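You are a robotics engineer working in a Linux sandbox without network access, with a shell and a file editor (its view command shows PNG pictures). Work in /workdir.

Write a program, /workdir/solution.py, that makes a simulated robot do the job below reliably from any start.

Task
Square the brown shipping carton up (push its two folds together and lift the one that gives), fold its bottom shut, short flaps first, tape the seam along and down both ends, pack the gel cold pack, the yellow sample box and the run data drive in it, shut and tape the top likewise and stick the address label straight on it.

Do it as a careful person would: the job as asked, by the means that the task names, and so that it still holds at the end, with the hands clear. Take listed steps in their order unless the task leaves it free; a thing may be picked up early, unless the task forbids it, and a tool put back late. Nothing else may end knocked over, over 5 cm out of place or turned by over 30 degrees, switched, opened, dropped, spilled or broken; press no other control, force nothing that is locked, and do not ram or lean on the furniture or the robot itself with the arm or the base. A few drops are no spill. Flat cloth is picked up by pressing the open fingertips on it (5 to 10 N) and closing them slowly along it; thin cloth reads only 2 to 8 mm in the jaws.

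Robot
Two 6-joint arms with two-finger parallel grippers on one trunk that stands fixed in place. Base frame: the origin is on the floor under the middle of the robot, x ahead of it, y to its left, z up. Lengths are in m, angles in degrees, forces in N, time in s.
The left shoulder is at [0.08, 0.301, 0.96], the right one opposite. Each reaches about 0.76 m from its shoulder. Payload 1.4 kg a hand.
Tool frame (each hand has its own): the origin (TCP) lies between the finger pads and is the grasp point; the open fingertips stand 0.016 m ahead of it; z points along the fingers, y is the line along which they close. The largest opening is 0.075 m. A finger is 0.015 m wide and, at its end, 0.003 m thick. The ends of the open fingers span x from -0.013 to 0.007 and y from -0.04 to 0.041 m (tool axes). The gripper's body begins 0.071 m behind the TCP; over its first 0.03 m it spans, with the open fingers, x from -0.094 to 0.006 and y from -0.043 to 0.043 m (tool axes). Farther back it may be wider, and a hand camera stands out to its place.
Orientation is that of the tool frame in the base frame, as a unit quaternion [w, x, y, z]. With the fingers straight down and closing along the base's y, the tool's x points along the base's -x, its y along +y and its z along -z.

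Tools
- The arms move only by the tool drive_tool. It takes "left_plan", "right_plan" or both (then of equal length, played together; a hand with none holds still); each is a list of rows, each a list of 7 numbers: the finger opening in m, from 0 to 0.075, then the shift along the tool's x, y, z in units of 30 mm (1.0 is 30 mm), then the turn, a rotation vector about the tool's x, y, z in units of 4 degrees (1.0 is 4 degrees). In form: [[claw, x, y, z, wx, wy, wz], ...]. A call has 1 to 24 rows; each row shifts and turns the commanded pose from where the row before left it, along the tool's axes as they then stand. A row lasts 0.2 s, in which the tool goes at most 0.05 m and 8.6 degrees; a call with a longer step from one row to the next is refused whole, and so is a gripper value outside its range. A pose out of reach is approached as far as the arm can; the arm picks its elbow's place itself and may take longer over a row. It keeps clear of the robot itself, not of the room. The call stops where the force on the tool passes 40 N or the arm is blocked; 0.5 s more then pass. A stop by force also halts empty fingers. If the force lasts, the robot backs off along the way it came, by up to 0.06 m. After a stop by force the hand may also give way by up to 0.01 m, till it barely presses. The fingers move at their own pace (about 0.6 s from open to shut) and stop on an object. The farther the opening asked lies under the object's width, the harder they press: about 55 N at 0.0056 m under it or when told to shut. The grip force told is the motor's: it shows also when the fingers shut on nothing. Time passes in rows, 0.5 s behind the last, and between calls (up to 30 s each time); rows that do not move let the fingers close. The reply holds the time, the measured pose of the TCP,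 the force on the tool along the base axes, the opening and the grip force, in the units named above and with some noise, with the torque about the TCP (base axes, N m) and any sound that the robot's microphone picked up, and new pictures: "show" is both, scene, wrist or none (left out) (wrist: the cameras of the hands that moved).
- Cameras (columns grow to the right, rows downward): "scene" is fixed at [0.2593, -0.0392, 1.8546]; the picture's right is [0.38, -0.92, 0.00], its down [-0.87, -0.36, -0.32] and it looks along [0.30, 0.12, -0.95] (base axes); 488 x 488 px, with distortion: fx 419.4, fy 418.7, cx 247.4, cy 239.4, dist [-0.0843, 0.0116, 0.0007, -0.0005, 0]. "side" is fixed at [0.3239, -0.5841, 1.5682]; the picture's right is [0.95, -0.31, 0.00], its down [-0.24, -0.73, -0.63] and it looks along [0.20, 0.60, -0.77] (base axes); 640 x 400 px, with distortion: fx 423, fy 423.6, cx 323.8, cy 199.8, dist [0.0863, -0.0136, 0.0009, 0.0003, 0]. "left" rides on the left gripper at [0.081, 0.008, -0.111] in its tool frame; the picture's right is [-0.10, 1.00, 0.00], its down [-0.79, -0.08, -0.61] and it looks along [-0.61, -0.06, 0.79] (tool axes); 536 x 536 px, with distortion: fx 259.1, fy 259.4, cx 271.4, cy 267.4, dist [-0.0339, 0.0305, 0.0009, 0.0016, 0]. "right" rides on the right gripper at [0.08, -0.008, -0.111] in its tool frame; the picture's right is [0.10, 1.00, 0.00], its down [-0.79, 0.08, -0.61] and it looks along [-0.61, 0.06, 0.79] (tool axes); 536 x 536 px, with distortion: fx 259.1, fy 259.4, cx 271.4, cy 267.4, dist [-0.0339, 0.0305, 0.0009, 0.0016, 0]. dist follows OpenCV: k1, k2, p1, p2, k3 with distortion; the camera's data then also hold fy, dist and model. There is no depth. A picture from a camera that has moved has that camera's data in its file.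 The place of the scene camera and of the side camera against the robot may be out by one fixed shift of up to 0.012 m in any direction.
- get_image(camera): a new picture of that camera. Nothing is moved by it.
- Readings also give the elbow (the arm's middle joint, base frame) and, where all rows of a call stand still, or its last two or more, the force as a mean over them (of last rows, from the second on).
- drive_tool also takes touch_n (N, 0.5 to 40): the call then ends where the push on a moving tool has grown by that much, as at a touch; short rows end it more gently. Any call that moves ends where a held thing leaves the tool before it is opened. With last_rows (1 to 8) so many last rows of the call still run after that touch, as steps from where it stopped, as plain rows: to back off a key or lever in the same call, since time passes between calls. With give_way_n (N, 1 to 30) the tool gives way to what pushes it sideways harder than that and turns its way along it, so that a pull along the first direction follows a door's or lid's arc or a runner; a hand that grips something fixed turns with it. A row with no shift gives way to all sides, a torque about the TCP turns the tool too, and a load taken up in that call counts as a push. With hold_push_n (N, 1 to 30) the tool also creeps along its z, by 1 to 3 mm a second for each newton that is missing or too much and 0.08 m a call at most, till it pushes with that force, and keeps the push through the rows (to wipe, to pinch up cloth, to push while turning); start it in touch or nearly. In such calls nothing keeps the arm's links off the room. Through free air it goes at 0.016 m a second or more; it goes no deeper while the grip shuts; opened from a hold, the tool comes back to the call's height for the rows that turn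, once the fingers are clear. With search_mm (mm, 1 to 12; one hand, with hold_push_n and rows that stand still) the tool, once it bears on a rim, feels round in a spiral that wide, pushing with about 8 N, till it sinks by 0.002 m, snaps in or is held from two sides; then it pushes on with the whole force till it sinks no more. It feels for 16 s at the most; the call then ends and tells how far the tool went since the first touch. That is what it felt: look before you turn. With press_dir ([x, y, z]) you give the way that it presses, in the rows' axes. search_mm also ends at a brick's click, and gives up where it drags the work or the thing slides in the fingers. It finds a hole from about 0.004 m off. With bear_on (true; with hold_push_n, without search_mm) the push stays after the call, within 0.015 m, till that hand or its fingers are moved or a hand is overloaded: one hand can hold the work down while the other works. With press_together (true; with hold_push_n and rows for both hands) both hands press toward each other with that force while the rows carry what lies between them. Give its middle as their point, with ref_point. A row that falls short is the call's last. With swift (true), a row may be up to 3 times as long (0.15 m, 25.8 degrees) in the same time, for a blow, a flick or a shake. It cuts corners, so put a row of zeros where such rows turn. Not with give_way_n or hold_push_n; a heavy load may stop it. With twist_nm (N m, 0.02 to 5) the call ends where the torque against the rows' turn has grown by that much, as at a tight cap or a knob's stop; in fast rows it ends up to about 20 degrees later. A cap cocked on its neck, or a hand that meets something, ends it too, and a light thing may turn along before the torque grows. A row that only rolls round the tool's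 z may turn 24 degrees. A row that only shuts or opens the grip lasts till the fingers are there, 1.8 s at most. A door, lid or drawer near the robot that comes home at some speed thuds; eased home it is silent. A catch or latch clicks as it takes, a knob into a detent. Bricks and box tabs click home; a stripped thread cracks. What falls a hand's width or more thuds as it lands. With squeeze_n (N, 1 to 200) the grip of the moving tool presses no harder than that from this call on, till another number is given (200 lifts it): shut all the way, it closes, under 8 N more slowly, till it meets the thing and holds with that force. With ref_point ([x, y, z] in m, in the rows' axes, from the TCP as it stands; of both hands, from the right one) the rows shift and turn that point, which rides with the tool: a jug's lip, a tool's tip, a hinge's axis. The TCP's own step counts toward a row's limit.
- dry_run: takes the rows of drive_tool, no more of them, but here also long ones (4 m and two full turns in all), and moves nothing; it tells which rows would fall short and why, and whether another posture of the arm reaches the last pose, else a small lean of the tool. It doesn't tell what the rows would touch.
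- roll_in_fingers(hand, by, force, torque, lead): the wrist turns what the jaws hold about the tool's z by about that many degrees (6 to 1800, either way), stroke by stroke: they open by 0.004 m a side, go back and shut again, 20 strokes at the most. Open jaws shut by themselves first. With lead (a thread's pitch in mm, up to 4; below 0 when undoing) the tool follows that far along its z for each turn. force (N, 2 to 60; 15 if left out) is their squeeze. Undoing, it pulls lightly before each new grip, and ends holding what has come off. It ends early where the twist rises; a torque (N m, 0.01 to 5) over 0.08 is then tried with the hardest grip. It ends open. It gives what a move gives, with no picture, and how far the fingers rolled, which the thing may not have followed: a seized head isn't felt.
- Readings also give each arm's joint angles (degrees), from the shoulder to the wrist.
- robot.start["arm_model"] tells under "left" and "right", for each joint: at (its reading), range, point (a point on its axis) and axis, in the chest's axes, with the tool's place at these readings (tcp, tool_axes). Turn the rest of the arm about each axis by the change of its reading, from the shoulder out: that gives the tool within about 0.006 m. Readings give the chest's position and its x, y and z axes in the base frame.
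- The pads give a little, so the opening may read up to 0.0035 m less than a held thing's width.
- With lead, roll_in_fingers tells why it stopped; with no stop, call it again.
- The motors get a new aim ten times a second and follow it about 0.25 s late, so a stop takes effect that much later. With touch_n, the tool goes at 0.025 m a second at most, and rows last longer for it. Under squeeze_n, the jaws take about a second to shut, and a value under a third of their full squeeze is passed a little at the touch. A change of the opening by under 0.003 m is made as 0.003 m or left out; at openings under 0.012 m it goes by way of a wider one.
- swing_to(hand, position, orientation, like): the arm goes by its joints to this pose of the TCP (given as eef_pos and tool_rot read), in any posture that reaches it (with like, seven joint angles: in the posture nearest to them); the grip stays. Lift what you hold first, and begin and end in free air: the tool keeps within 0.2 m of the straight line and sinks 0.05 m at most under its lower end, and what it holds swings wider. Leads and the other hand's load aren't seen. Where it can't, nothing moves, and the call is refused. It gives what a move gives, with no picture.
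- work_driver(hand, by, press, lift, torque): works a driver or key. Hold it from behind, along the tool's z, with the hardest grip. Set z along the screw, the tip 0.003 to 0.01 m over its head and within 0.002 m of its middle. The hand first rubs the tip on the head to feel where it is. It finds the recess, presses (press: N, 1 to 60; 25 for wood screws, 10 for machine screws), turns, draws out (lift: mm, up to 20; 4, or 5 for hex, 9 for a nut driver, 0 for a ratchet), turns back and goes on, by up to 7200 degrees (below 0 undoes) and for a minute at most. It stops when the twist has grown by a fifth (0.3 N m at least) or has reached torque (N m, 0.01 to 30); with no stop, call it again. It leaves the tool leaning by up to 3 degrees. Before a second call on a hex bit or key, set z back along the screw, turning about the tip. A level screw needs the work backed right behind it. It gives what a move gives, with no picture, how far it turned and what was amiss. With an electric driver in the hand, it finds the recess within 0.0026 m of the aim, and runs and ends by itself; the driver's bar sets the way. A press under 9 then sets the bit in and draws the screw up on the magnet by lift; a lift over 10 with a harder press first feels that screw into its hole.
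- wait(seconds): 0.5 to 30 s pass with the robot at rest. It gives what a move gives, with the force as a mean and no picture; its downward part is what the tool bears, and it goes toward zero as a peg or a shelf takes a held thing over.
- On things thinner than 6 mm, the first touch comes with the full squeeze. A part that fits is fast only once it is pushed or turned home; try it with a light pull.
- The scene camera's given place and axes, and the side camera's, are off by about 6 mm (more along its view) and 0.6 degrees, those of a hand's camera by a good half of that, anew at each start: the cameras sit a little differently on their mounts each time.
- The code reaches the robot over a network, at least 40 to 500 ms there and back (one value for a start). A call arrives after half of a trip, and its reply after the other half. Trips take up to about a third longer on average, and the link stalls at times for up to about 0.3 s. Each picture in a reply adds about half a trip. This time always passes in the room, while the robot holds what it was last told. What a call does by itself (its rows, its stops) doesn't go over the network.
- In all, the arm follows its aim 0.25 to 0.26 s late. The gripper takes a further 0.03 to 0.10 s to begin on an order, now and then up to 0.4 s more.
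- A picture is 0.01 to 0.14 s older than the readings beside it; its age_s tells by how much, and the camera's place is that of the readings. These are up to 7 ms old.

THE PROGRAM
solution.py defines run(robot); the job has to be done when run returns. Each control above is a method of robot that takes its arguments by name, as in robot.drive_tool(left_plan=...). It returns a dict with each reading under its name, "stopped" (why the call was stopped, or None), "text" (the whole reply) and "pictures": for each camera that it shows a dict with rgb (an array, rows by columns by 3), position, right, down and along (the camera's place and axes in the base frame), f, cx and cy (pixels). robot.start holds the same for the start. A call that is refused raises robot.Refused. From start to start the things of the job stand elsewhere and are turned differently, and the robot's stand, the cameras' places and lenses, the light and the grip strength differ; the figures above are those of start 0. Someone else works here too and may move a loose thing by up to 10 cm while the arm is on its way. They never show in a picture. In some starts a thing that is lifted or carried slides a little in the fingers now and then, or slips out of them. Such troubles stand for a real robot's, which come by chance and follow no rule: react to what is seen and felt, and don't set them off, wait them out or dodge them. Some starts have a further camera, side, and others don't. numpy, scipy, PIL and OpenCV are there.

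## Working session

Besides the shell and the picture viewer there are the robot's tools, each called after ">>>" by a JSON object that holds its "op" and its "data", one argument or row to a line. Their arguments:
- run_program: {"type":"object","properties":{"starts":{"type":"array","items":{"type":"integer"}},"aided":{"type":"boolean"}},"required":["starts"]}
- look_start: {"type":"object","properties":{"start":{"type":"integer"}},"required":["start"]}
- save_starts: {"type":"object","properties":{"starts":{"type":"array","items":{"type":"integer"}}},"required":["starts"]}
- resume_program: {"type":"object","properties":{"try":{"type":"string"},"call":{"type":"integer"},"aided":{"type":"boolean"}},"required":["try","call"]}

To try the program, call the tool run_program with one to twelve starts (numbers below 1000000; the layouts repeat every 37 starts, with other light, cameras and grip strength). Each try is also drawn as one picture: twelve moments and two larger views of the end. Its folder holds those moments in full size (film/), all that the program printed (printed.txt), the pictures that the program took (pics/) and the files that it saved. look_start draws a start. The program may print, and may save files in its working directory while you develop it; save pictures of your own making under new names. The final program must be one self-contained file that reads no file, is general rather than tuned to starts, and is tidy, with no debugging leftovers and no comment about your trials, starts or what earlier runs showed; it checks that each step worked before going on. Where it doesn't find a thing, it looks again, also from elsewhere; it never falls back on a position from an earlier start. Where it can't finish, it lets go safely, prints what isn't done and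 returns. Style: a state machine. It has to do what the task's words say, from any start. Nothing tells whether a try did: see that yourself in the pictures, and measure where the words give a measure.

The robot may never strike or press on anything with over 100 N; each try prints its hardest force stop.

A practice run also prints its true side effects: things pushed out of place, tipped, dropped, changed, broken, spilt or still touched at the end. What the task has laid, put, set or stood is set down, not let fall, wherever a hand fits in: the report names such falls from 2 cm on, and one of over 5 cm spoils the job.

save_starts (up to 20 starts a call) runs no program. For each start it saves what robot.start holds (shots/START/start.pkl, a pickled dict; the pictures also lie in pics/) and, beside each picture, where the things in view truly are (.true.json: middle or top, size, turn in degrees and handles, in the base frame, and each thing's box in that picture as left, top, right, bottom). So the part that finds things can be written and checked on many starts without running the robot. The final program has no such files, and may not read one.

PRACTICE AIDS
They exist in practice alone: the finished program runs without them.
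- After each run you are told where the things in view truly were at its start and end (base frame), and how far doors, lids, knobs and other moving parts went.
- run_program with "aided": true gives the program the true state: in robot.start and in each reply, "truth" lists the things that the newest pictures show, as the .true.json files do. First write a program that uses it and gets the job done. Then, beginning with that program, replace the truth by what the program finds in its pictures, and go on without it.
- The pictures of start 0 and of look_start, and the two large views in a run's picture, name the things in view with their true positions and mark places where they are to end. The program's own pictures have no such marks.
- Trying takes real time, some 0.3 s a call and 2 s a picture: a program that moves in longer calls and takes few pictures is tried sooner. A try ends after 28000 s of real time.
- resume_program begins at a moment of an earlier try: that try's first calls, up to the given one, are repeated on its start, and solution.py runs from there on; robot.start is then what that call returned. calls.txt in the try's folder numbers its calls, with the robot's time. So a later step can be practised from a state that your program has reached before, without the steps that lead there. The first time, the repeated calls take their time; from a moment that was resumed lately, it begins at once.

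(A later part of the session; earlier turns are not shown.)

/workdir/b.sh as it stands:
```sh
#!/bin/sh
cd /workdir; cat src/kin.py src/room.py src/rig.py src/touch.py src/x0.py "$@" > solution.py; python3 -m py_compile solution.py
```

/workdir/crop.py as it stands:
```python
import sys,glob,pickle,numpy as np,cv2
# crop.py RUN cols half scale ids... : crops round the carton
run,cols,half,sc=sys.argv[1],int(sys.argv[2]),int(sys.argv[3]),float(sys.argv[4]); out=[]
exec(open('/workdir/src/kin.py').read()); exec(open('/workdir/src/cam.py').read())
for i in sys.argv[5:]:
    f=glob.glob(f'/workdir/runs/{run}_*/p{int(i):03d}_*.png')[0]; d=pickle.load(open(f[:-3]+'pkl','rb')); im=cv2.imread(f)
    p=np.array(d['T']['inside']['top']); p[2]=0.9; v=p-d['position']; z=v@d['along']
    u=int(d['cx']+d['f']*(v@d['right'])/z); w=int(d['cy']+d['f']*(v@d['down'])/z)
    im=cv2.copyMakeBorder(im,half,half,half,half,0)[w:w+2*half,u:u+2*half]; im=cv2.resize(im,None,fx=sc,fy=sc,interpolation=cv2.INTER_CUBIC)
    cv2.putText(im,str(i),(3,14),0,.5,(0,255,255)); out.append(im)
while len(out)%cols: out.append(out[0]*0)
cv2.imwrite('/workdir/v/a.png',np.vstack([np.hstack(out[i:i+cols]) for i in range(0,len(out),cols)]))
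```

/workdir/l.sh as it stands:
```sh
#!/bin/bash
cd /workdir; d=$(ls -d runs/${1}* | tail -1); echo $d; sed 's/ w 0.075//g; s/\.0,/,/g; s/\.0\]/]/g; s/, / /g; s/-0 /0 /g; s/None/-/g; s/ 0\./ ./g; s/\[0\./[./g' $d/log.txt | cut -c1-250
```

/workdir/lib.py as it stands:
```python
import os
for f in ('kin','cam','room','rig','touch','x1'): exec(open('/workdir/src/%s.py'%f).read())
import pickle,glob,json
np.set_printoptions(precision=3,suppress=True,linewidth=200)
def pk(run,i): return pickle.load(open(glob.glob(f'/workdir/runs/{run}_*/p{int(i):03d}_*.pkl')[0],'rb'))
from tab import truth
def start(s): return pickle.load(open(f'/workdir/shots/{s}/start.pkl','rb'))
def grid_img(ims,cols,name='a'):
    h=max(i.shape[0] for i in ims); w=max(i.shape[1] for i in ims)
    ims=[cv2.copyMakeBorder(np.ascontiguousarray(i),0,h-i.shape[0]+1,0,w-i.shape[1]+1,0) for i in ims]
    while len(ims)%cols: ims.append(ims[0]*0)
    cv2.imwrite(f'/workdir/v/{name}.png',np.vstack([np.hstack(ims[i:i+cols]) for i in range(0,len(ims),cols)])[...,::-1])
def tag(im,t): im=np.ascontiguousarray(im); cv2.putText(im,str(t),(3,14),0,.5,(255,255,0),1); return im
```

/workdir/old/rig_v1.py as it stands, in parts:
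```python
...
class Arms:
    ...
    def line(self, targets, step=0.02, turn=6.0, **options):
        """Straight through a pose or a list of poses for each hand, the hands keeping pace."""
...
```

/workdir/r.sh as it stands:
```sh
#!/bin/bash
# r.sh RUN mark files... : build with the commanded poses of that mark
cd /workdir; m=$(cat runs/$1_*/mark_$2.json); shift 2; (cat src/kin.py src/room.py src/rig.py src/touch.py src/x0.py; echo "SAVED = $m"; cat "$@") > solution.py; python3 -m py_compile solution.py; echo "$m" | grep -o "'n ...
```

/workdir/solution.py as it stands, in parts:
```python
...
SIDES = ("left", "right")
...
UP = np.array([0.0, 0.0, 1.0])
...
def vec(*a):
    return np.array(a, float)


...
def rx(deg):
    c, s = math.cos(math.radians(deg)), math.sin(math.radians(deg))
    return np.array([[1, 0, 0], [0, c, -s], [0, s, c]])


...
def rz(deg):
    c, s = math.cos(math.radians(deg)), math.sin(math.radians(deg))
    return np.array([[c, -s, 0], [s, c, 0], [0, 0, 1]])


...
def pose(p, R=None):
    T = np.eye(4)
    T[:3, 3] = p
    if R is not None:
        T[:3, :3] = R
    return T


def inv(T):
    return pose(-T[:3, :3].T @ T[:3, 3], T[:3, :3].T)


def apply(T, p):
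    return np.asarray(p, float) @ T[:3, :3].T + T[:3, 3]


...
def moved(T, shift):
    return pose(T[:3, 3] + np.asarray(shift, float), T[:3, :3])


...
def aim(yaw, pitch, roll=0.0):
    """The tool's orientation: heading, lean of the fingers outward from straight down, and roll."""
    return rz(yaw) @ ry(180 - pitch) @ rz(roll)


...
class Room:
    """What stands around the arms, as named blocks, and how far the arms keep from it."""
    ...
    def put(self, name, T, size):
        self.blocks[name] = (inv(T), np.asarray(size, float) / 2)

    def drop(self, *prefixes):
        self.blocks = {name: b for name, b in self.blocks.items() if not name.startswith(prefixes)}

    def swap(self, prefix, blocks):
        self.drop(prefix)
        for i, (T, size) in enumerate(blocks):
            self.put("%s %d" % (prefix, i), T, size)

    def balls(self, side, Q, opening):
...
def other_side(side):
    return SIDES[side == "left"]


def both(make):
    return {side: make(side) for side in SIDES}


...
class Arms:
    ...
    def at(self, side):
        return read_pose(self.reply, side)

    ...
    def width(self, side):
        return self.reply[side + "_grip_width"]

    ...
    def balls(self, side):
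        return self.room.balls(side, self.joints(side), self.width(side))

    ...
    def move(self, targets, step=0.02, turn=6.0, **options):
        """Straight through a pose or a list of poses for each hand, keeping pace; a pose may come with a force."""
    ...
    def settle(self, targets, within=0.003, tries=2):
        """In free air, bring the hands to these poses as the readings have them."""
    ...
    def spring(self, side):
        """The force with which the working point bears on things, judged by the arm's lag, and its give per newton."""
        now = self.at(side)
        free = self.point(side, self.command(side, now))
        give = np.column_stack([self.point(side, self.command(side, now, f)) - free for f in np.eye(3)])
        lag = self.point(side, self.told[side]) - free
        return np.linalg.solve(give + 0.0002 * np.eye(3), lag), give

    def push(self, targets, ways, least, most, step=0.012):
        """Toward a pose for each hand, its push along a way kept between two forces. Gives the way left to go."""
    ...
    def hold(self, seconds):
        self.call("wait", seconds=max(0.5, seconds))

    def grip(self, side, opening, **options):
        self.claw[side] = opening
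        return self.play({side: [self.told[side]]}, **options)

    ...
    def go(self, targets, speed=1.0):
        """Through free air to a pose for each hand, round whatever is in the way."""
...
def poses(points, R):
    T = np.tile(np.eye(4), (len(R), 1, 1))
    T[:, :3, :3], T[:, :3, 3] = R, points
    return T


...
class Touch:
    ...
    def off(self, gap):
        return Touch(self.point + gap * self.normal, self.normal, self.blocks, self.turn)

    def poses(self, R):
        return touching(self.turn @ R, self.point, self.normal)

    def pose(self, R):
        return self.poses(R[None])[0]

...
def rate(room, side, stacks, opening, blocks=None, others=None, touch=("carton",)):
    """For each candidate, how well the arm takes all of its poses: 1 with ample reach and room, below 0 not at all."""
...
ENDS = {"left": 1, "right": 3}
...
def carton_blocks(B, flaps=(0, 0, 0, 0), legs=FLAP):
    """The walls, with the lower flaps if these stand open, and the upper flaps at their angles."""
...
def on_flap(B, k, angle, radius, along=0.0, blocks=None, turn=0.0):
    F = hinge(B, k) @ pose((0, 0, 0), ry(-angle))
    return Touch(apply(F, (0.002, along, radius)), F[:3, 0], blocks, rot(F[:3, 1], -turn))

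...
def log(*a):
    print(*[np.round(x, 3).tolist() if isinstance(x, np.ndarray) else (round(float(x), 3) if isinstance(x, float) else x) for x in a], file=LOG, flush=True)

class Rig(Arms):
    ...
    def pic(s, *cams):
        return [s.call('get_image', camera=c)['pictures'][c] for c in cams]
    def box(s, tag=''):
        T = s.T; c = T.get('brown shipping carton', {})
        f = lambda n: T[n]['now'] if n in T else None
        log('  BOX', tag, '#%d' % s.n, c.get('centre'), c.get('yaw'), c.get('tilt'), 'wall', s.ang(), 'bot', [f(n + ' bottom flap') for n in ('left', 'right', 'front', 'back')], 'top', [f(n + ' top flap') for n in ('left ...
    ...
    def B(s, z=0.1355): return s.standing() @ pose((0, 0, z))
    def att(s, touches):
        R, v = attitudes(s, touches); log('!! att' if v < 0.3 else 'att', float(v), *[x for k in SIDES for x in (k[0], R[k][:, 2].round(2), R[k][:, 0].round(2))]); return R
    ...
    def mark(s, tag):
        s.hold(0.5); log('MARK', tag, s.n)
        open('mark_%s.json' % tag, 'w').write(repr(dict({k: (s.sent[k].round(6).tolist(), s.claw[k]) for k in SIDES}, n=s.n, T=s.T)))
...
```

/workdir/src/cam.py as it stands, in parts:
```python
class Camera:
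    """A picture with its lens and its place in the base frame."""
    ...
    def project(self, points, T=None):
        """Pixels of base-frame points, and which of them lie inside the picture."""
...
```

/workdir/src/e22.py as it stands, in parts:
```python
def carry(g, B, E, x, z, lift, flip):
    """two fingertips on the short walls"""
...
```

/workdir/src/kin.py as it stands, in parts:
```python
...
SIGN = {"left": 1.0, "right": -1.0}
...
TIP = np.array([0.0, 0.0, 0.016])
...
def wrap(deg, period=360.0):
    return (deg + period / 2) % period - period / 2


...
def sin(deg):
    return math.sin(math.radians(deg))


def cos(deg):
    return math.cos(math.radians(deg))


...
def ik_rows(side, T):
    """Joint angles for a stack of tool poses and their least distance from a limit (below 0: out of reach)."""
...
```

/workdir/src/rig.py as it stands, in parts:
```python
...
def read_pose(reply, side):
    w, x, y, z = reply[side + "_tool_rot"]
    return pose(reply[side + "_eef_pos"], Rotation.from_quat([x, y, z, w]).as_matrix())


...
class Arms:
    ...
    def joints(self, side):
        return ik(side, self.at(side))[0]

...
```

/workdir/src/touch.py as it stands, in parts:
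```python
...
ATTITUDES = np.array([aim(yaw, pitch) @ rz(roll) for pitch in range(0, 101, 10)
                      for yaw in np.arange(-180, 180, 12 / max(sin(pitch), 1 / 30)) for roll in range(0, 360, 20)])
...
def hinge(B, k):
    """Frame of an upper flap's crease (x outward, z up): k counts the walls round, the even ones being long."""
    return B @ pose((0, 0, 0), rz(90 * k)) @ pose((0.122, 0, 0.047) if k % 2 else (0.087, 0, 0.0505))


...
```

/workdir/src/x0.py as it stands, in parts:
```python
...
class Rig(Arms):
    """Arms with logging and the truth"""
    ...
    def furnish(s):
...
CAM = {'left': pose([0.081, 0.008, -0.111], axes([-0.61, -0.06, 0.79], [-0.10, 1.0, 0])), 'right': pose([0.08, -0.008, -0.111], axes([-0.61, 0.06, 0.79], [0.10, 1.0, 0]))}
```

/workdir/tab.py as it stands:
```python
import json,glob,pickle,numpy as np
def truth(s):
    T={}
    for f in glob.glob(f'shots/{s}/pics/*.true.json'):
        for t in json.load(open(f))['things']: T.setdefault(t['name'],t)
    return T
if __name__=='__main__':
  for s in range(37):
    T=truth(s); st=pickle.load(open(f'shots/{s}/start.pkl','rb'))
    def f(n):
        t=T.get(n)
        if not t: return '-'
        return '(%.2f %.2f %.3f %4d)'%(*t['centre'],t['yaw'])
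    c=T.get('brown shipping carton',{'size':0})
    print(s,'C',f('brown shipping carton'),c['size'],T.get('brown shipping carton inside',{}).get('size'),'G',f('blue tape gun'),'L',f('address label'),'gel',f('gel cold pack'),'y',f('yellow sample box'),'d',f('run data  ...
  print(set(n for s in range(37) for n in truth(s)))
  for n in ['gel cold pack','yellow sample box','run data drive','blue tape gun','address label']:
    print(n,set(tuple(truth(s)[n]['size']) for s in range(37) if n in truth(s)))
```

```bash
cd /workdir && cat > src/x2.py <<'EOF'

TABLE = 0.74
def pick(g, name, side='left'):
    t = g.T[name]; c = np.array(t['centre']); size = t['size']; g.room.drop(name)
    opts = np.array([(p, tl, r) for p in range(-60, 61, 10) for tl in (0, 5, -5, 10, -10, 15, -15) for r in (0, 180)], float)
    R = np.array([rz(t['yaw']) @ rx(tl) @ aim(0, p, r) for p, tl, r in opts])
    low = (np.array([(x, y, 0.016) for x in (-0.013, 0.007) for y in (-0.04, 0.04)]) @ R.transpose(0, 2, 1))[..., 2].min(1)
    P = np.tile(c, (len(R), 1)); P[:, 2] = np.maximum(c[2] + 0.004, c[2] - size[2] / 2 + 0.004 - low)
    v = rate(g.room, side, [poses(P + 0.02 * UP, R), poses(P + 0.07 * UP, R)], 0.075, None, [g.balls(other_side(side))] * 2)
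    i = np.argmax(np.minimum(v, 0.4) * 3 - np.abs(opts[:, 0]) / 80 - np.abs(opts[:, 1]) / 20 + 0.02 * np.einsum('nij,ij->n', R, g.told[side][:3, :3])); T = pose(P[i], R[i]); log('pick', name, opts[i], float(v[i]))
    g.room.put(name, pose(c, rz(t['yaw'])), size); g.claw[side] = 0.075
    g.go({side: moved(T, 0.07 * UP)}); g.settle({side: moved(T, 0.05 * UP)}); g.pic(side); g.move({side: T}, step=0.012); g.room.drop(name)
    g.grip(side, 0, squeeze_n=12); g.hold(0.5); log('width', g.width(side), g.reply[side + '_finger_force'])
    I = inv(T) @ pose(c, rz(t['yaw']) @ rx(opts[i, 1]))
    g.carry(side, [(*apply(I, (x, 0, 0)), 0.03) for x in (-0.035, 0, 0.035)], 1.0); g.move({side: moved(T, 0.07 * UP)}, step=0.012); g.pic(side); log('up', g.width(side), g.T[name]['centre'], g.T[name]['tilt'], g.at(side)[:3, 3])
    return I, P[i, 2] - (c[2] - size[2] / 2)
def place(g, name, B, I, height, across, floor, side='left'):
    opts = np.array([(h, p, tl, p2, tl2) for h in (90, -90) for p in range(-15, 16, 5) for tl in range(-12, 13, 4) for p2 in range(-30, 31, 15) for tl2 in (-15, 0, 15)], float)
    ori = lambda h, p, tl: B[:3, :3] @ rz(h) @ rx(tl) @ aim(0, p)
    end = vec(*apply(B, (across, 0, 0))[:2], TABLE + 0.007 + floor + height); top = vec(*apply(B, (across / 2, 0, 0))[:2], TABLE + 0.25)
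    S = [poses(end + (top - end) * t, np.array([ori(h, p + p2 * t * t, tl + tl2 * t * t) for h, p, tl, p2, tl2 in opts])) for t in (1, 0.75, 0.5, 0.25, 0)]
    room = Room(); room.swap('carton', carton_blocks(B, legs=0)); v = rate(room, side, S, 0.066, None, [g.balls(other_side(side))] * 5, touch=())
    level = np.degrees(np.arccos(np.clip((S[-1] @ I)[:, 2, 2], -1, 1))); i = np.argmax(np.minimum(v, 0.6) - level / 60 - np.abs(opts[:, 3:]).sum(1) / 500); log('place', opts[i], float(v[i]), level[i])
    def show(tag): g.pic(side, 'scene'); t = g.T[name]; log(tag, '#%d' % g.n, apply(inv(B), t['centre']), t['tilt'], t['foot_top_z'], apply(inv(B), g.at(side)[:3, 3]), g.spring(side)[0].round(), g.width(side), apply(inv(B), g.T['inside']['top']))
    g.room.swap('carton', carton_blocks(B, legs=0)); g.go({side: S[0][i]}); g.settle({side: S[0][i]}); show('over')
    g.move({side: [s[i] for s in S[1:4]]}, step=0.015); show('in')
    g.move({side: [S[4][i], (S[4][i], -2 * UP)]}, step=0.008); show('down')
    g.carry(side); g.move({side: g.at(side)}); g.grip(side, 0.068, squeeze_n=200); show('open')
    g.move({side: [s[i] for s in S[3::-1]]}); show('out')
def fold(g, B, K, rest, start, end, legs, limit=16):
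    def bl(a):
        fl = [rest] * 4
        for k in SIDES: fl[K[k]] = a
        return carton_blocks(B, fl, legs)
    P = lambda k, a: on_flap(B, K[k], a, np.interp(a, [0, 30, 90, 130], [0.064, 0.062, 0.058, 0.05]), 0, bl(a), 0.3 * min(a, 120))
    R = g.att(both(lambda k: [P(k, start).off(0.025)] + [P(k, a) for a in np.linspace(start, min(end, 125), 3)]))
    g.room.swap('carton', bl(start)); g.claw = both(lambda k: 0.0)
    g.go(both(lambda k: P(k, start).off(0.025).pose(R[k]))); g.settle(both(lambda k: P(k, start).off(0.012).pose(R[k])))
    for a in range(start + 15, end + 1, 15):
        for i in range(3):
            e = g.push(both(lambda k: P(k, a).pose(R[k])), both(lambda k: -P(k, a).normal), 0, limit)
            g.pic('scene'); log(a, *[x for k in SIDES for x in (e[k], (B[:3, :3].T @ g.spring(k)[0]).round())], [g.T[n + (' bottom' if legs else ' top') + ' flap']['now'] for n in ('left', 'right', 'front', 'back')], apply(inv(B), g.T['inside']['top'])[:2])
            if max(e.values()) < 0.008: break
    g.pic('side')
    g.move(both(lambda k: [P(k, a).off(0.005).pose(R[k]) for a in np.linspace(end, 0.55 * end, 4)] + [P(k, 0.55 * end).off(0.035).pose(R[k])])); g.pic('scene', 'side'); g.box('free')
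EOF
sed -i 's/carry(g, B, moved(B, -0.012 \* UP), 0.007, -0.033, 0.055, True); g.mark(.flipped.)/carry(g, B, pose((0.45, 0.07, B[2, 3] - 0.012), B[:3, :3]), 0.007, -0.028, 0.08, True); g.mark("flipped")/' src/e22.py && cat >> src/e22.py <<'EOF'
    if abs(g.T['inside']['top'][2] - 0.748) > 0.01: return
    g.room.swap('carton', carton_blocks(g.B(0.0535), legs=0)); g.go(dict(right=pose((0.35, -0.25, 1.0), aim(0, 20))))
    for name, across, floor in (('gel cold pack', 0.034, 0), ('yellow sample box', -0.034, 0), ('run data drive', 0.034, 0.024)):
        I, h = pick(g, name); place(g, name, g.B(0.0535), I, h, across, floor)
    g.mark('packed')
    fold(g, g.B(0.0535), ENDS, 0, 0, 120, 0); g.mark('short')
    fold(g, g.B(0.0535), dict(left=0, right=2), 70, 0, 90, 0); g.mark('long')
EOF
./r.sh 040 parked src/x1.py src/x2.py src/e22.py && sed -i 's/> 0.01: return/> 10.01: return/' solution.py && python3 mock.py 3 v | grep -E "carry|att|pick|place|Error|line"; ./r.sh 040 parked src/x1.py src/x2.py src/e22.py
```

```text
'n': 368
carry 1.376 1 [0.221, 0.667, -0.712] [-0.699, -0.506, -0.506]
carry 0.298 1 [-0.317, 0.699, -0.641] [-0.56, 0.632, -0.536]
pick gel cold pack [-10.0, 0.0, 180.0] 0.829
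place [-90.0, 5.0, 12.0, 15.0, 0.0] 0.298 12.986
pick yellow sample box [-10.0, 0.0, 180.0] 1.208
place [-90.0, 5.0, -4.0, 15.0, 0.0] 0.159 6.4
pick run data drive [-20.0, 0.0, 180.0] 1.597
place [-90.0, 5.0, 12.0, 15.0, 0.0] 0.303 19.123
!! att -0.378 l [0.77, -0.4, -0.5] [-0.64, -0.39, -0.66] r [0.25, 0.72, -0.64] [-0.52, -0.46, -0.72]
att 1.073 l [0.24, -0.6, -0.77] [-0.59, 0.54, -0.6] r [0.61, 0.77, -0.17] [0.62, -0.61, -0.49]
'n': 368
```

>>> {"op": "resume_program", "data": {
  "try": "040_start3",
  "call": 368,
  "aided": true
}}

```text
start 3: the program ran to its end; ended at 873 s after 191 calls; force stops 0; side effects: none; picture: runs/047_start3/film.png
truly, at the start (base frame, m): brown shipping carton middle [0.489, 0.168, 0.742], turned -91.0 degrees; gel cold pack middle [0.426, 0.609, 0.757], turned -134.0 degrees; brown shipping carton inside top [0.444, 0.168, 0.828], turned -91.0 degrees; yellow sample box middle [0.485, 0.538, 0.765], turned -137.0 degrees; run data drive middle [0.544, 0.467, 0.754], turned -141.0 degrees; address label middle [0.391, -0.358, 0.821], turned -88.0 degrees; brown shipping carton back bottom flap middle [0.392, -0.001, 0.752], turned to 0.0 degrees (shut 90.0, open 0.0); brown shipping carton right bottom flap middle [0.396, -0.036, 0.745], turned to -0.0 degrees (shut 90.0, open 0.0); brown shipping carton front bottom flap middle [0.395, 0.169, 0.742], turned to 0.0 degrees (shut 90.0, open 0.0); brown shipping carton back wall middle [0.486, -0.002, 0.752], turned to 178.0 degrees (shut 90.0, open 0.0); brown shipping carton left bottom flap middle [0.399, 0.204, 0.749], turned to 0.0 degrees (shut 90.0, open 0.0); blue tape gun middle [0.43, -0.203, 0.774], turned 12.0 degrees; brown shipping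 carton left wall middle [0.489, 0.203, 0.749], turned to 2.0 degrees (shut 90.0, open 0.0); brown shipping carton back top flap middle [0.58, -0.004, 0.752], turned to 0.0 degrees (shut 90.0, open 0.0); outgoing goods board middle [0.485, 0.538, 0.742], turned -140.0 degrees; brown shipping carton front top flap middle [0.583, 0.166, 0.742], turned to 0.0 degrees (shut 90.0, open 0.0)
truly, at the end (base frame, m): brown shipping carton middle [0.595, 0.085, 0.792], turned -72.0 degrees; gel cold pack middle [0.429, 0.61, 0.757], turned -134.0 degrees; brown shipping carton inside top [0.512, 0.058, 0.748], turned -72.0 degrees; yellow sample box middle [0.472, 0.047, 0.767], turned 109.0 degrees; run data drive middle [0.539, 0.075, 0.756], turned 110.0 degrees; address label middle [0.391, -0.358, 0.821], turned -88.0 degrees; brown shipping carton back top flap middle [0.432, 0.026, 0.886], turned to 1.4 degrees (shut 90.0, open 0.0); brown shipping carton front top flap middle [0.594, 0.084, 0.886], turned to 1.4 degrees (shut 90.0, open 0.0); brown shipping carton right top flap middle [0.538, -0.025, 0.861], turned to 60.2 degrees (shut 90.0, open 0.0); brown shipping carton left top flap middle [0.48, 0.156, 0.879], turned to 21.2 degrees (shut 90.0, open 0.0); brown shipping carton back wall middle [0.431, 0.026, 0.792], turned to 91.7 degrees (shut 90.0, open 0.0); brown shipping carton right wall middle [0.551, -0.061, 0.792], turned to 88.3 degrees (shut 90.0, open 0.0); brown shipping carton front bottom flap middle [0.554, 0.071, 0.742], turned to 90.0 degrees (shut 90.0, open 0.0); brown shipping carton left wall middle [0.475, 0.171, 0.792], turned to 88.3 degrees (shut 90.0, open 0.0); brown shipping carton back bottom flap middle [0.472, 0.039, 0.742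], turned to 90.0 degrees (shut 90.0, open 0.0); brown shipping carton right bottom flap middle [0.537, -0.02, 0.745], turned to 89.7 degrees (shut 90.0, open 0.0)
truly, parts that move: brown shipping carton back bottom flap turns from 90 (shut) to 0 (open) degrees: 0 at the start, 0 to 90.3 on the way, 90 at the end; brown shipping carton right bottom flap turns from 90 (shut) to 0 (open) degrees: -0 at the start, -0 to 91 on the way, 89.7 at the end; brown shipping carton front bottom flap turns from 90 (shut) to 0 (open) degrees: 0 at the start, 0 to 90.4 on the way, 90 at the end; brown shipping carton back wall turns from 90 (shut) to 0 (open) degrees: 178 at the start, 91.7 to 178 on the way, 91.7 at the end; brown shipping carton left bottom flap turns from 90 (shut) to 0 (open) degrees: 0 at the start, 0 to 100.1 on the way, 89.8 at the end; brown shipping carton left wall turns from 90 (shut) to 0 (open) degrees: 2 at the start, 2 to 88.3 on the way, 88.3 at the end; brown shipping carton back top flap turns from 90 (shut) to 0 (open) degrees: 0 at the start, 0 to 3.1 on the way, 1.4 at the end; brown shipping carton front top flap turns from 90 (shut) to 0 (open) degrees: 0 at the start, -0.6 to 1.9 on the way, 1.4 at the end
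```

```bash
cd /workdir && ./l.sh | tail -n +9
```

```text
carry 1.198 1 [.239 .653 -0.718] [-0.301 -0.643 -0.704]
pre #387 ang -0.0 [.465 .1 .876] [-0.001 .144 -0.036] [0 0 0] [.015 -0.138 -0.026] [0 1 -1]
held #389 ang -0.0 [.465 .1 .876] [-0.001 .13 -0.035] [0 -5 1] [.011 -0.12 -0.027] [0 5 0]
0 #391 ang -178.992 [.462 .076 .859] [.018 .122 -0.053] [0 -5 1] [-0.006 -0.126 -0.053] [-1 4 2]
1 #393 ang 169.797 [.452 .073 .859] [.02 .122 -0.051] [0 -5 1] [-0.006 -0.125 -0.055] [-1 4 2]
2 #395 ang 169.797 [.452 .073 .859] [.02 .122 -0.051] [0 -5 1] [-0.006 -0.125 -0.055] [-1 4 2]
3 #397 ang 169.797 [.452 .073 .859] [.02 .122 -0.051] [0 -5 1] [-0.006 -0.125 -0.055] [-1 4 2]
4 #399 ang 169.243 [.452 .073 .858] [.021 .122 -0.052] [0 -5 1] [-0.006 -0.125 -0.057] [-1 4 2]
5 #401 ang 169.243 [.452 .073 .859] [.02 .123 -0.051] [0 -5 1] [-0.006 -0.125 -0.056] [-1 4 2]
down #404 ang 180.0 [.464 .073 .792] [.017 .123 -0.037] [-1 -4 0] [-0.008 -0.124 -0.044] [0 5 -0]
free #406 ang 180.0 [.464 .073 .792] [.024 .153 -0.035] [0 0 1] [-0.008 -0.151 -0.043] [0 0 0]
  BOX  #407 [.548 .092 .792] -79.0 90 wall 87.8 bot [95.8 90 90.3 90.2] top [0 1.5 .4 1.2]
MARK flipped 408
pick gel cold pack [-10 0 180] .829
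width .0 1.7
up .0 [.429 .61 .757] 0 [.426 .609 .835]
place [-90 5 12 0 15] .303 12.986
over #422 [.069 .531 -0.036] 0 [.745 .769] [.016 .001 .198] [0 0 -1] .0 [0 0 -0.045]
in #425 [.069 .531 -0.036] 0 [.745 .769] [.029 .003 .029] [0 0 0] .0 [0 0 -0.045]
down #428 [.069 .531 -0.036] 0 [.745 .769] [.035 -0.003 -0.021] [0 0 -3] .0 [0 0 -0.045]
open #432 [.069 .531 -0.036] 0 [.745 .769] [.034 -0.004 -0.021] [0 0 0] .069 [0 0 -0.045]
out #435 [.069 .531 -0.036] 0 [.745 .769] [.016 .001 .19] [0 0 1] .069 [0 0 -0.045]
pick yellow sample box [-10 0 180] 1.208
width .056 9.3
up .056 [.49 .531 .833] 1 [.483 .535 .833]
place [-90 5 -4 0 15] .159 6.4
over #448 [-0.015 .001 .196] 10 [.962 1.017] [-0.018 .001 .197] [0 0 -0] .056 [0 0 -0.045]
in #451 [-0.027 0 .035] 7 [.803 .855] [-0.03 0 .035] [0 0 -1] .056 [0 0 -0.045]
down #454 [-0.031 .001 -0.02] 7 [.747 .799] [-0.035 0 -0.023] [0 0 -2] .056 [0 0 -0.045]
open #458 [-0.033 .001 -0.026] 0 [.747 .787] [-0.035 -0.001 -0.022] [0 0 -0] .068 [-0.001 0 -0.045]
out #461 [-0.034 .002 -0.026] 0 [.747 .787] [-0.019 .001 .194] [0 0 1] .068 [-0.002 0 -0.045]
pick run data drive [-20 0 180] 1.597
width .054 13.5
up .054 [.545 .461 .818] 1 [.541 .467 .833]
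place [-90 5 12 0 15] .303 19.123
over #473 [.024 .005 .182] 29 [.944 1.008] [.017 0 .197] [0 0 -0] .054 [0 0 -0.045]
in #476 [.03 .004 .036] 18 [.802 .857] [.027 0 .049] [1 0 -1] .054 [0 0 -0.045]
down #479 [.032 .008 -0.019] 17 [.747 .801] [.029 .003 -0.007] [0 0 -0] .054 [0 0 -0.045]
open #483 [.033 .009 -0.037] 0 [.747 .765] [.03 .002 -0.007] [0 0 0] .068 [0 0 -0.045]
out #486 [.033 .01 -0.037] 0 [.747 .765] [.015 .001 .192] [0 0 1] .068 [0 0 -0.045]
MARK packed 487
att .992 l [.26 -0.72 -0.64] [-0.22 .61 -0.77] r [.1 .86 -0.5] [-0.68 -0.31 -0.66]
15 .005 [0 -2 0] .009 [0 2 0] [4.4 6.6 -0.6 1.2] [-0.001 .001]
15 .003 [0 -2 0] .005 [0 3 -0] [5.5 9.9 -0.6 1.2] [-0.001 .001]
30 .01 [0 -4 -0] .009 [0 5 -2] [10.7 19.7 -0.6 1.2] [-0.001 .001]
30 .007 [-1 -5 -0] .003 [0 5 -2] [12.4 25 -0.6 1.2] [-0.001 .001]
45 .007 [0 -6 -1] .0 [0 4 -2] [13 46.2 -0.6 1] [-0.001 -0.003]
60 .006 [0 -6 -3] -0.001 [0 4 -3] [18.1 65.1 -0.6 .7] [0 -0.014]
75 .002 [0 -7 -5] -0.003 [0 3 -3] [26.2 77.9 -0.6 .6] [0 -0.014]
90 .003 [1 -6 -10] -0.004 [0 2 -3] [31.8 89.4 -0.6 .6] [0 -0.015]
105 .0 [1 -3 -15] -0.003 [0 1 -3] [37.8 99.3 -0.6 .6] [0 -0.015]
120 -0.001 [1 1 -18] -0.001 [0 0 -3] [42.7 107.6 -0.6 .6] [0 -0.015]
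  BOX free #513 [.555 .048 .792] -82.0 90 wall 87.8 bot [89.8 89.8 90.1 90.1] top [21.1 78.2 -0.6 .7]
MARK short 514
!! att .263 l [.05 -0.76 -0.64] [.3 .63 -0.72] r [.65 .58 -0.5] [-0.71 .23 -0.66]
15 .019 [-2 0 -0] .009 [1 -1 1] [21.1 78.1 1.7 .8] [-0.005 .002]
15 .017 [-5 1 -0] .008 [2 -1 1] [21.1 78.1 1.7 1] [-0.005 .002]
15 .014 [-7 1 -0] .009 [3 -1 1] [21.1 78.1 1.7 1.1] [-0.006 .001]
30 .032 [-11 2 -1] .018 [7 2 -3] [21.1 78.1 1.9 3] [-0.008 .004]
30 .029 [-16 5 1] .017 [10 0 -4] [21.1 78.1 1.9 3] [-0.008 .004]
30 .027 [-21 8 3] .016 [11 -2 -4] [21.1 78 1.9 3.1] [-0.008 .004]
45 .044 [-26 11 6] .026 [12 1 -10] [21.1 78 1.9 3.1] [-0.005 .006]
45 .043 [-24 9 4] .026 [9 -4 -5] [21.1 77.9 1.9 3] [-0.006 .005]
45 .042 [-25 10 5] .026 [12 1 -10] [21.1 77.9 1.9 3.1] [-0.006 .005]
60 .063 [-28 12 6] .035 [11 0 -13] [21.1 77.8 1.9 3] [-0.004 .006]
60 .06 [-30 13 7] .035 [9 -2 -11] [21.1 77.8 1.9 3] [-0.004 .006]
60 .059 [-30 13 7] .035 [10 -1 -12] [21.1 77.7 1.9 3] [-0.004 .006]
75 .078 [-19 4 1] .035 [10 1 -18] [21.2 77.6 1.9 3] [.003 .006]
75 .076 [-23 8 3] .037 [9 0 -18] [21.2 77.6 1.9 3] [.003 .006]
75 .076 [-23 8 3] .038 [9 0 -17] [21.2 77.6 1.9 3] [.003 .006]
90 .082 [-19 5 0] .035 [7 2 -23] [21.2 77.5 1.8 3] [.004 .007]
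90 .082 [-19 5 0] .035 [7 2 -23] [21.2 77.5 1.9 3] [.004 .007]
90 .082 [-19 5 0] .035 [7 2 -23] [21.2 77.4 1.9 3] [.004 .007]
  BOX free #558 [.595 .085 .792] -72.0 90 wall 88.3 bot [89.8 89.7 90 90] top [21.2 60.2 1.4 1.4]
MARK long 559
```

```bash
cd /workdir && python3 - <<'EOF'
exec(open('/workdir/lib.py').read())
import glob
fs=sorted(glob.glob('runs/047_*/p*.pkl')); B=None
for f in fs:
    d=pickle.load(open(f,'rb'))
    if 409<d['n']<420: print(f[-14:],d['n'],d['r']['left_eef_pos'])
    if 488<d['n']<512:
        t=d['T']['inside']
        if B is None: B=pose(vec(*t['top'][:2],.7935),rz(wrap(t['yaw']+90,180)))
        print(f[-14:],d['n'],*[apply(inv(hinge(B,ENDS[k])),apply(read_pose(d['r'],k),TIP)) for k in SIDES],d['T']['left top flap']['now'],d['r']['left_wrist_force'],d['r']['left_moment'])
EOF
python3 crop.py 047 4 90 2 62 64 66 69
```

```text
/p018_left.pkl 412 [0.4242, 0.6087, 0.8178]
/p019_left.pkl 417 [0.4258, 0.6087, 0.8352]
p054_scene.pkl 491 [-0.003 -0.001  0.052] [-0.     0.003  0.053] 4.4 [-3.2, 3.4, -0.1] [-0.04, -0.01, 0.0]
p055_scene.pkl 493 [-0.005 -0.002  0.052] [-0.005  0.001  0.055] 5.5 [-3.1, 1.5, -0.1] [0.04, 0.03, 0.03]
p056_scene.pkl 495 [-0.009 -0.004  0.044] [-0.017  0.008  0.055] 10.7 [-4.0, 5.0, 0.1] [-0.03, -0.05, -0.02]
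p057_scene.pkl 497 [-0.011 -0.002  0.042] [-0.021  0.005  0.052] 12.4 [-2.0, 5.6, 1.1] [-0.02, -0.01, -0.02]
p058_scene.pkl 499 [-0.014  0.007  0.027] [-0.034  0.004  0.04 ] 13.0 [-4.4, 7.1, 1.6] [0.0, -0.06, 0.0]
p059_scene.pkl 501 [-0.026  0.005  0.023] [-0.037  0.004  0.026] 18.1 [-4.0, 7.2, 3.5] [-0.14, -0.06, -0.05]
p060_scene.pkl 503 [-0.027  0.007  0.013] [-0.043  0.004  0.014] 26.2 [-1.8, 7.0, 5.1] [-0.14, -0.01, -0.07]
p061_scene.pkl 505 [-0.027  0.008  0.008] [-0.047  0.004  0.001] 31.8 [-4.9, 8.6, 11.7] [-0.23, 0.09, 0.03]
p062_scene.pkl 507 [-0.022  0.008  0.   ] [-0.046  0.004 -0.009] 37.8 [-3.1, 4.8, 16.4] [-0.26, 0.05, -0.02]
p063_scene.pkl 509 [-0.02   0.009 -0.005] [-0.044  0.004 -0.019] 42.7 [-2.9, 0.1, 21.8] [-0.46, 0.12, 0.03]
/p064_side.pkl 510 [-0.02   0.009 -0.005] [-0.044  0.004 -0.019] 42.7 [-2.9, 0.1, 21.8] [-0.46, 0.12, 0.03]
```

View /workdir/v/a.png

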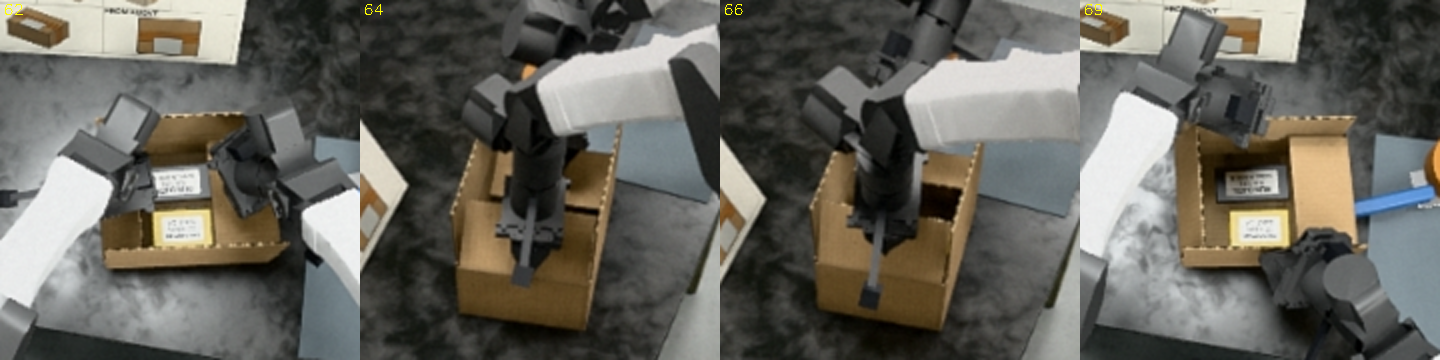

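```bash
cd /workdir
cat >> lib.py <<'EOF'
def cam(run,i):
    d=pk(run,i); f=glob.glob(f'/workdir/runs/{run}_*/p{int(i):03d}_*.png')[0]; d['rgb']=cv2.imread(f)[...,::-1].copy(); return Camera(d),d
def cuboid(T,size):
    P=apply(T,np.array([(x,y,z) for x in(-.5,.5) for y in(-.5,.5) for z in(-.5,.5)])*size)
    return [(P[i],P[j]) for i in range(8) for j in range(i) if bin(i^j).count('1')==1]
def draw(im,c,segs,col=(255,0,0),k=1,T=None):
    for a,b in segs:
        uv,ok=c.project(np.linspace(a,b,8),T)
        for i in range(7):
            if ok[i] and ok[i+1]: cv2.line(im,tuple((((uv[i]+.5)*k-.5)*16).astype(int)),tuple((((uv[i+1]+.5)*k-.5)*16).astype(int)),col,1,cv2.LINE_AA,4)
    return im
EOF
python3 - <<'EOF'
exec(open('/workdir/lib.py').read())
ims=[]
for i in (18,19,30,42):
    c,d=cam('047',i); im=c.rgb.copy()
    for n in ('gel cold pack','yellow sample box','run data drive','outgoing goods board'):
        t=d['T'][n]; draw(im,c,cuboid(pose(t['centre'],rz(t['yaw'])),t['size']))
    T=read_pose(d['r'],'left'); w=d['r']['left_grip_width']/2
    draw(im,c,[(apply(T,(-.0075,y,.016)),apply(T,(.0075,y,.016))) for y in (-w,w)],(0,255,0))
    ims.append(im[:400,70:470])
grid_img(ims,4)
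EOF
```

```text
(no output)
```

View /workdir/v/a.png

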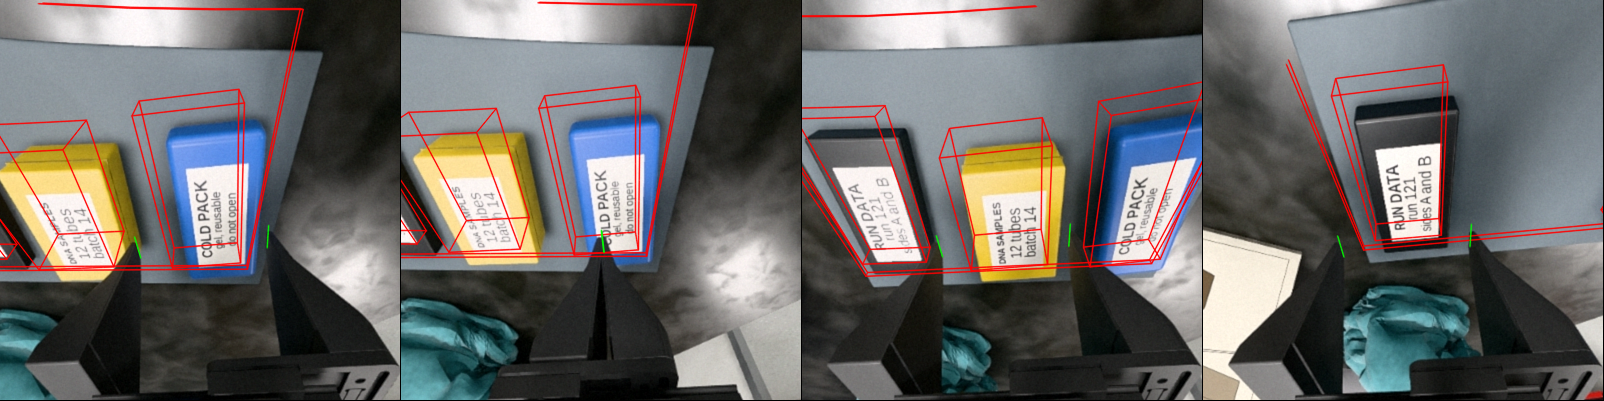

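```bash
cd /workdir && python3 - <<'EOF'
exec(open('/workdir/lib.py').read())
print(cv2.__version__, hasattr(cv2,'SIFT_create'))
ims=[]
for s in range(37):
    p=start(s)['pictures']; ims.append(tag(cv2.resize(p['scene']['rgb'],(240,int(240*p['scene']['rgb'].shape[0]/p['scene']['rgb'].shape[1])),interpolation=cv2.INTER_AREA)[:200],s))
    print(s,np.round(p['scene']['position'],2),p['scene']['rgb'].shape[:2],round(p['scene']['f']),'side' in p,p['left']['rgb'].shape[:2],round(p['left']['f']),end=' | ' if s%2==0 else '\n')
grid_img(ims,8)
EOF
```

```text
4.12.0 True
0 [ 0.26 -0.04  1.85] (488, 488) 419 True (536, 536) 259 | 1 [-0.32  1.1   1.27] (488, 488) 603 True (536, 536) 259
2 [-0.28 -1.47  1.26] (488, 488) 603 True (536, 536) 259 | 3 [0.24 0.09 1.89] (488, 488) 389 True (536, 536) 259
4 [0.17 1.28 1.26] (488, 488) 603 True (536, 536) 259 | 5 [0.26 0.26 1.9 ] (488, 488) 496 True (536, 536) 259
6 [-0.03 -1.17  1.24] (488, 488) 603 True (536, 536) 259 | 7 [-0.07  1.25  1.17] (488, 488) 603 True (536, 536) 259
8 [ 0.09 -0.9   1.09] (488, 488) 598 True (536, 536) 259 | 9 [0.54 0.91 1.18] (488, 488) 532 True (536, 536) 259
10 [ 0.37 -0.29  1.85] (488, 488) 445 True (536, 536) 259 | 11 [ 0.08 -0.99  1.16] (488, 488) 585 True (536, 536) 259
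12 [0.25 0.76 1.24] (488, 488) 480 True (536, 536) 259 | 13 [0.15 0.25 1.84] (488, 488) 468 True (536, 536) 259
14 [ 0.37 -0.8   1.13] (488, 488) 573 True (536, 536) 259 | 15 [ 0.17 -0.9   1.12] (488, 488) 518 True (536, 536) 259
16 [ 0.01 -0.86  1.1 ] (488, 488) 461 True (536, 536) 259 | 17 [0.05 1.26 1.22] (488, 488) 603 True (536, 536) 259
18 [-0.06 -1.08  1.42] (488, 488) 603 True (536, 536) 259 | 19 [-0.02 -0.73  1.26] (488, 488) 588 True (536, 536) 259
20 [-0.31 -1.4   1.46] (488, 488) 603 True (536, 536) 259 | 21 [0.3  1.35 1.3 ] (488, 488) 603 True (536, 536) 259
22 [-0.08  0.24  2.2 ] (488, 488) 520 True (536, 536) 259 | 23 [-0.08  1.21  1.36] (488, 488) 603 True (536, 536) 259
24 [0.27 1.01 1.1 ] (488, 488) 537 True (536, 536) 259 | 25 [ 0.03 -0.88  1.22] (488, 488) 488 True (536, 536) 259
26 [ 0.02 -0.84  1.08] (488, 488) 501 True (536, 536) 259 | 27 [-0.1   0.91  1.06] (488, 488) 510 True (536, 536) 259
28 [-0.03 -0.79  1.31] (488, 488) 465 True (536, 536) 259 | 29 [-0.3   0.47  1.27] (488, 488) 408 True (536, 536) 259
30 [0.2  0.27 1.85] (488, 488) 469 True (536, 536) 259 | 31 [-0.09 -0.79  1.09] (488, 488) 467 True (536, 536) 259
32 [-0.17  0.8   1.21] (488, 488) 437 True (536, 536) 259 | 33 [0.46 0.06 1.92] (488, 488) 389 True (536, 536) 259
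34 [ 1.18 -0.46  1.25] (488, 488) 404 True (536, 536) 259 | 35 [0.2  0.16 1.85] (488, 488) 447 True (536, 536) 259
36 [-0.16  0.78  1.2 ] (488, 488) 539 True (536, 536) 259 | 
```

View /workdir/v/a.png

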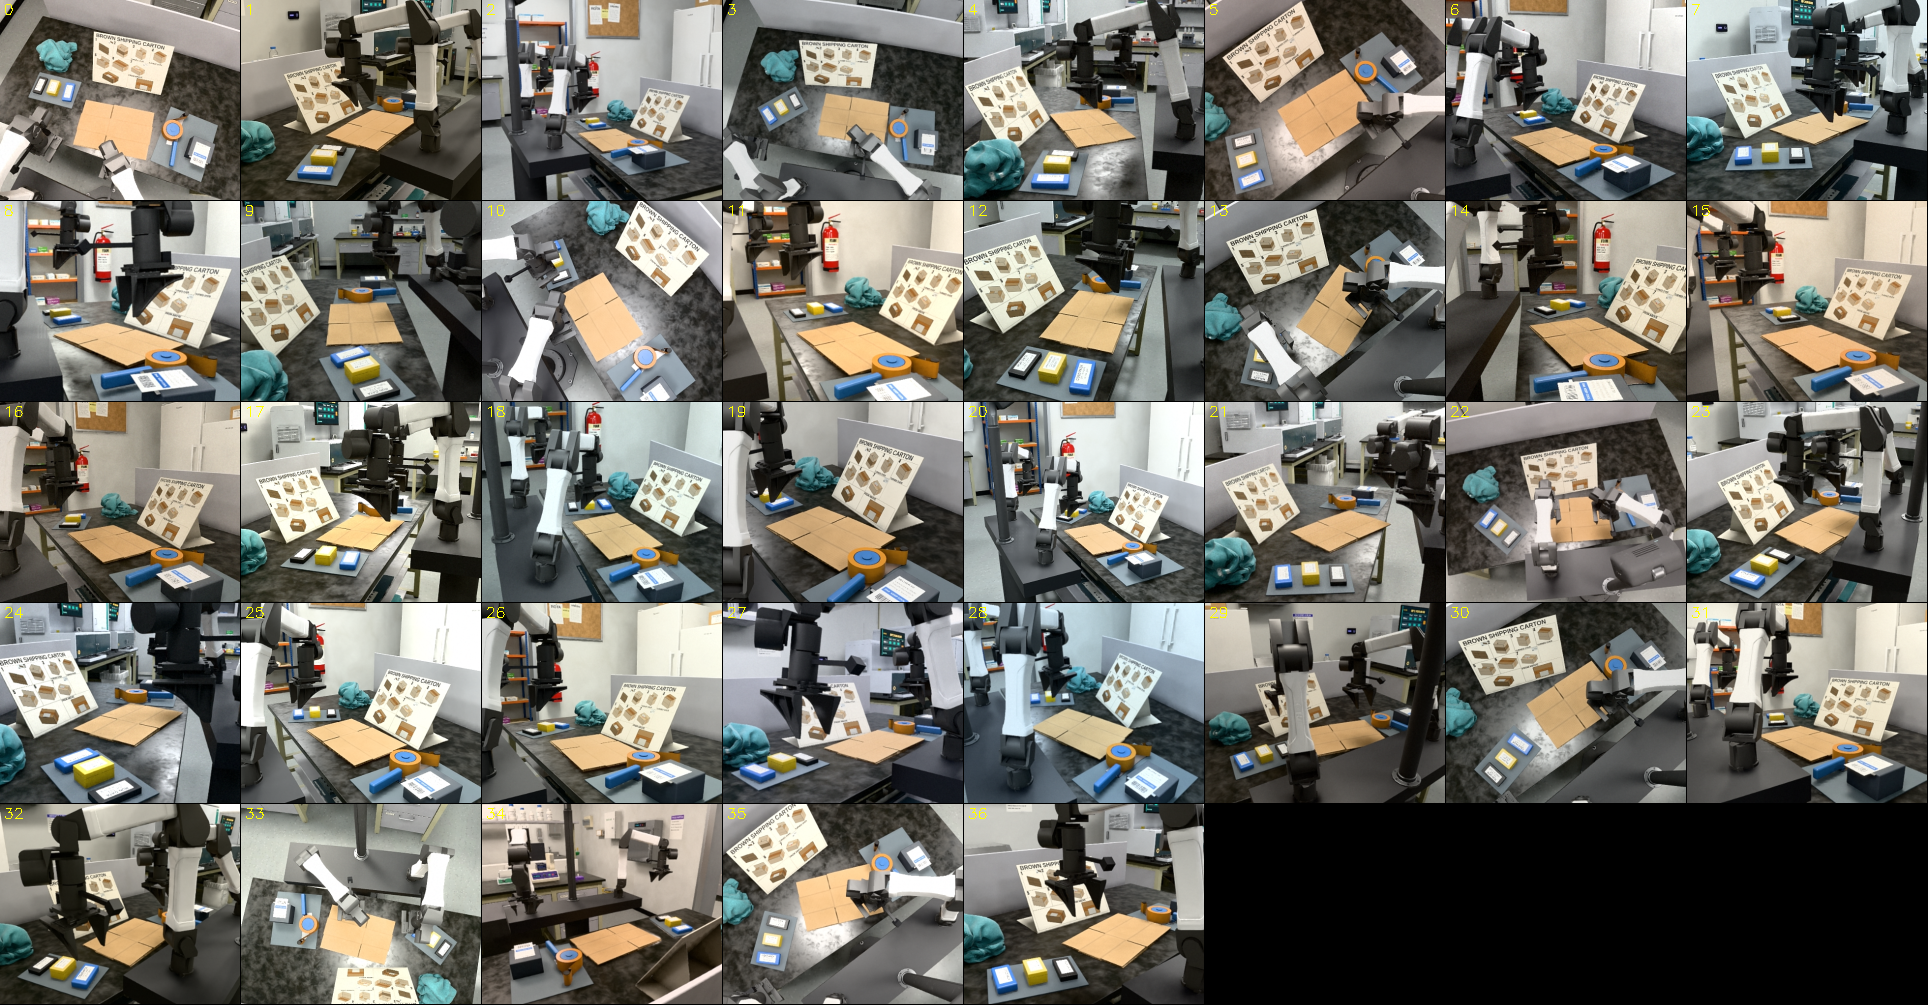

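```bash
cd /workdir
cat > src/e25.py <<'EOF'

def run(robot):
    g = Rig(robot); g.furnish(); c = g.T['brown shipping carton']; F = pose(vec(*c['centre'][:2], 0.75), rz(c['yaw'] + 90)) @ pose((0, -0.085, 0))
    g.room.put('low', pose((0.7, 0, 0.75)), (1, 2, 0.2)); g.room.put('far', pose((1.1, 0, 0.75)), (1, 2, 0.6)); g.pic('scene', 'side')
    rnd = np.random.default_rng(1); d = vec(-sin(17), 0, cos(17))
    for side in SIDES:
        o = other_side(side); g.go({o: pose((0.25, SIGN[o] * 0.55, 1.0), aim(SIGN[o] * 50, 10))}); g.pic('scene', 'side')
        dist = rnd.uniform(0.3, 0.45, len(ATTITUDES)); ray = ATTITUDES @ d
        T = poses(F[:3, 3] - ray * dist[:, None] - ATTITUDES @ CAM[side][:3, 3], ATTITUDES)[ray[:, 2] < -0.5]
        T = T[rate(g.room, side, [T], 0.075, None, [g.balls(o)], touch=()) > 0.5]; Q = ik_rows(side, T)[0] * vec(1.5, 1.5, 1, 1, 1, 0.4)
        chosen = [0]
        while len(chosen) < 20: chosen.append(int(np.argmax(np.linalg.norm(Q[:, None] - Q[chosen], axis=2).min(1))))
        q = g.joints(side) * vec(1.5, 1.5, 1, 1, 1, 0.4)
        while chosen:
            i = min(chosen, key=lambda j: np.linalg.norm(Q[j] - q)); chosen.remove(i); q = Q[i]
            try: g.go({side: T[i]})
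            except GiveUp: continue
            g.hold(0.5); g.pic(side)
EOF
./b.sh src/x1.py src/e25.py; python3 mock.py 3; python3 mock.py 28
```

```text
sim time 136
ok
sim time 132
ok
```

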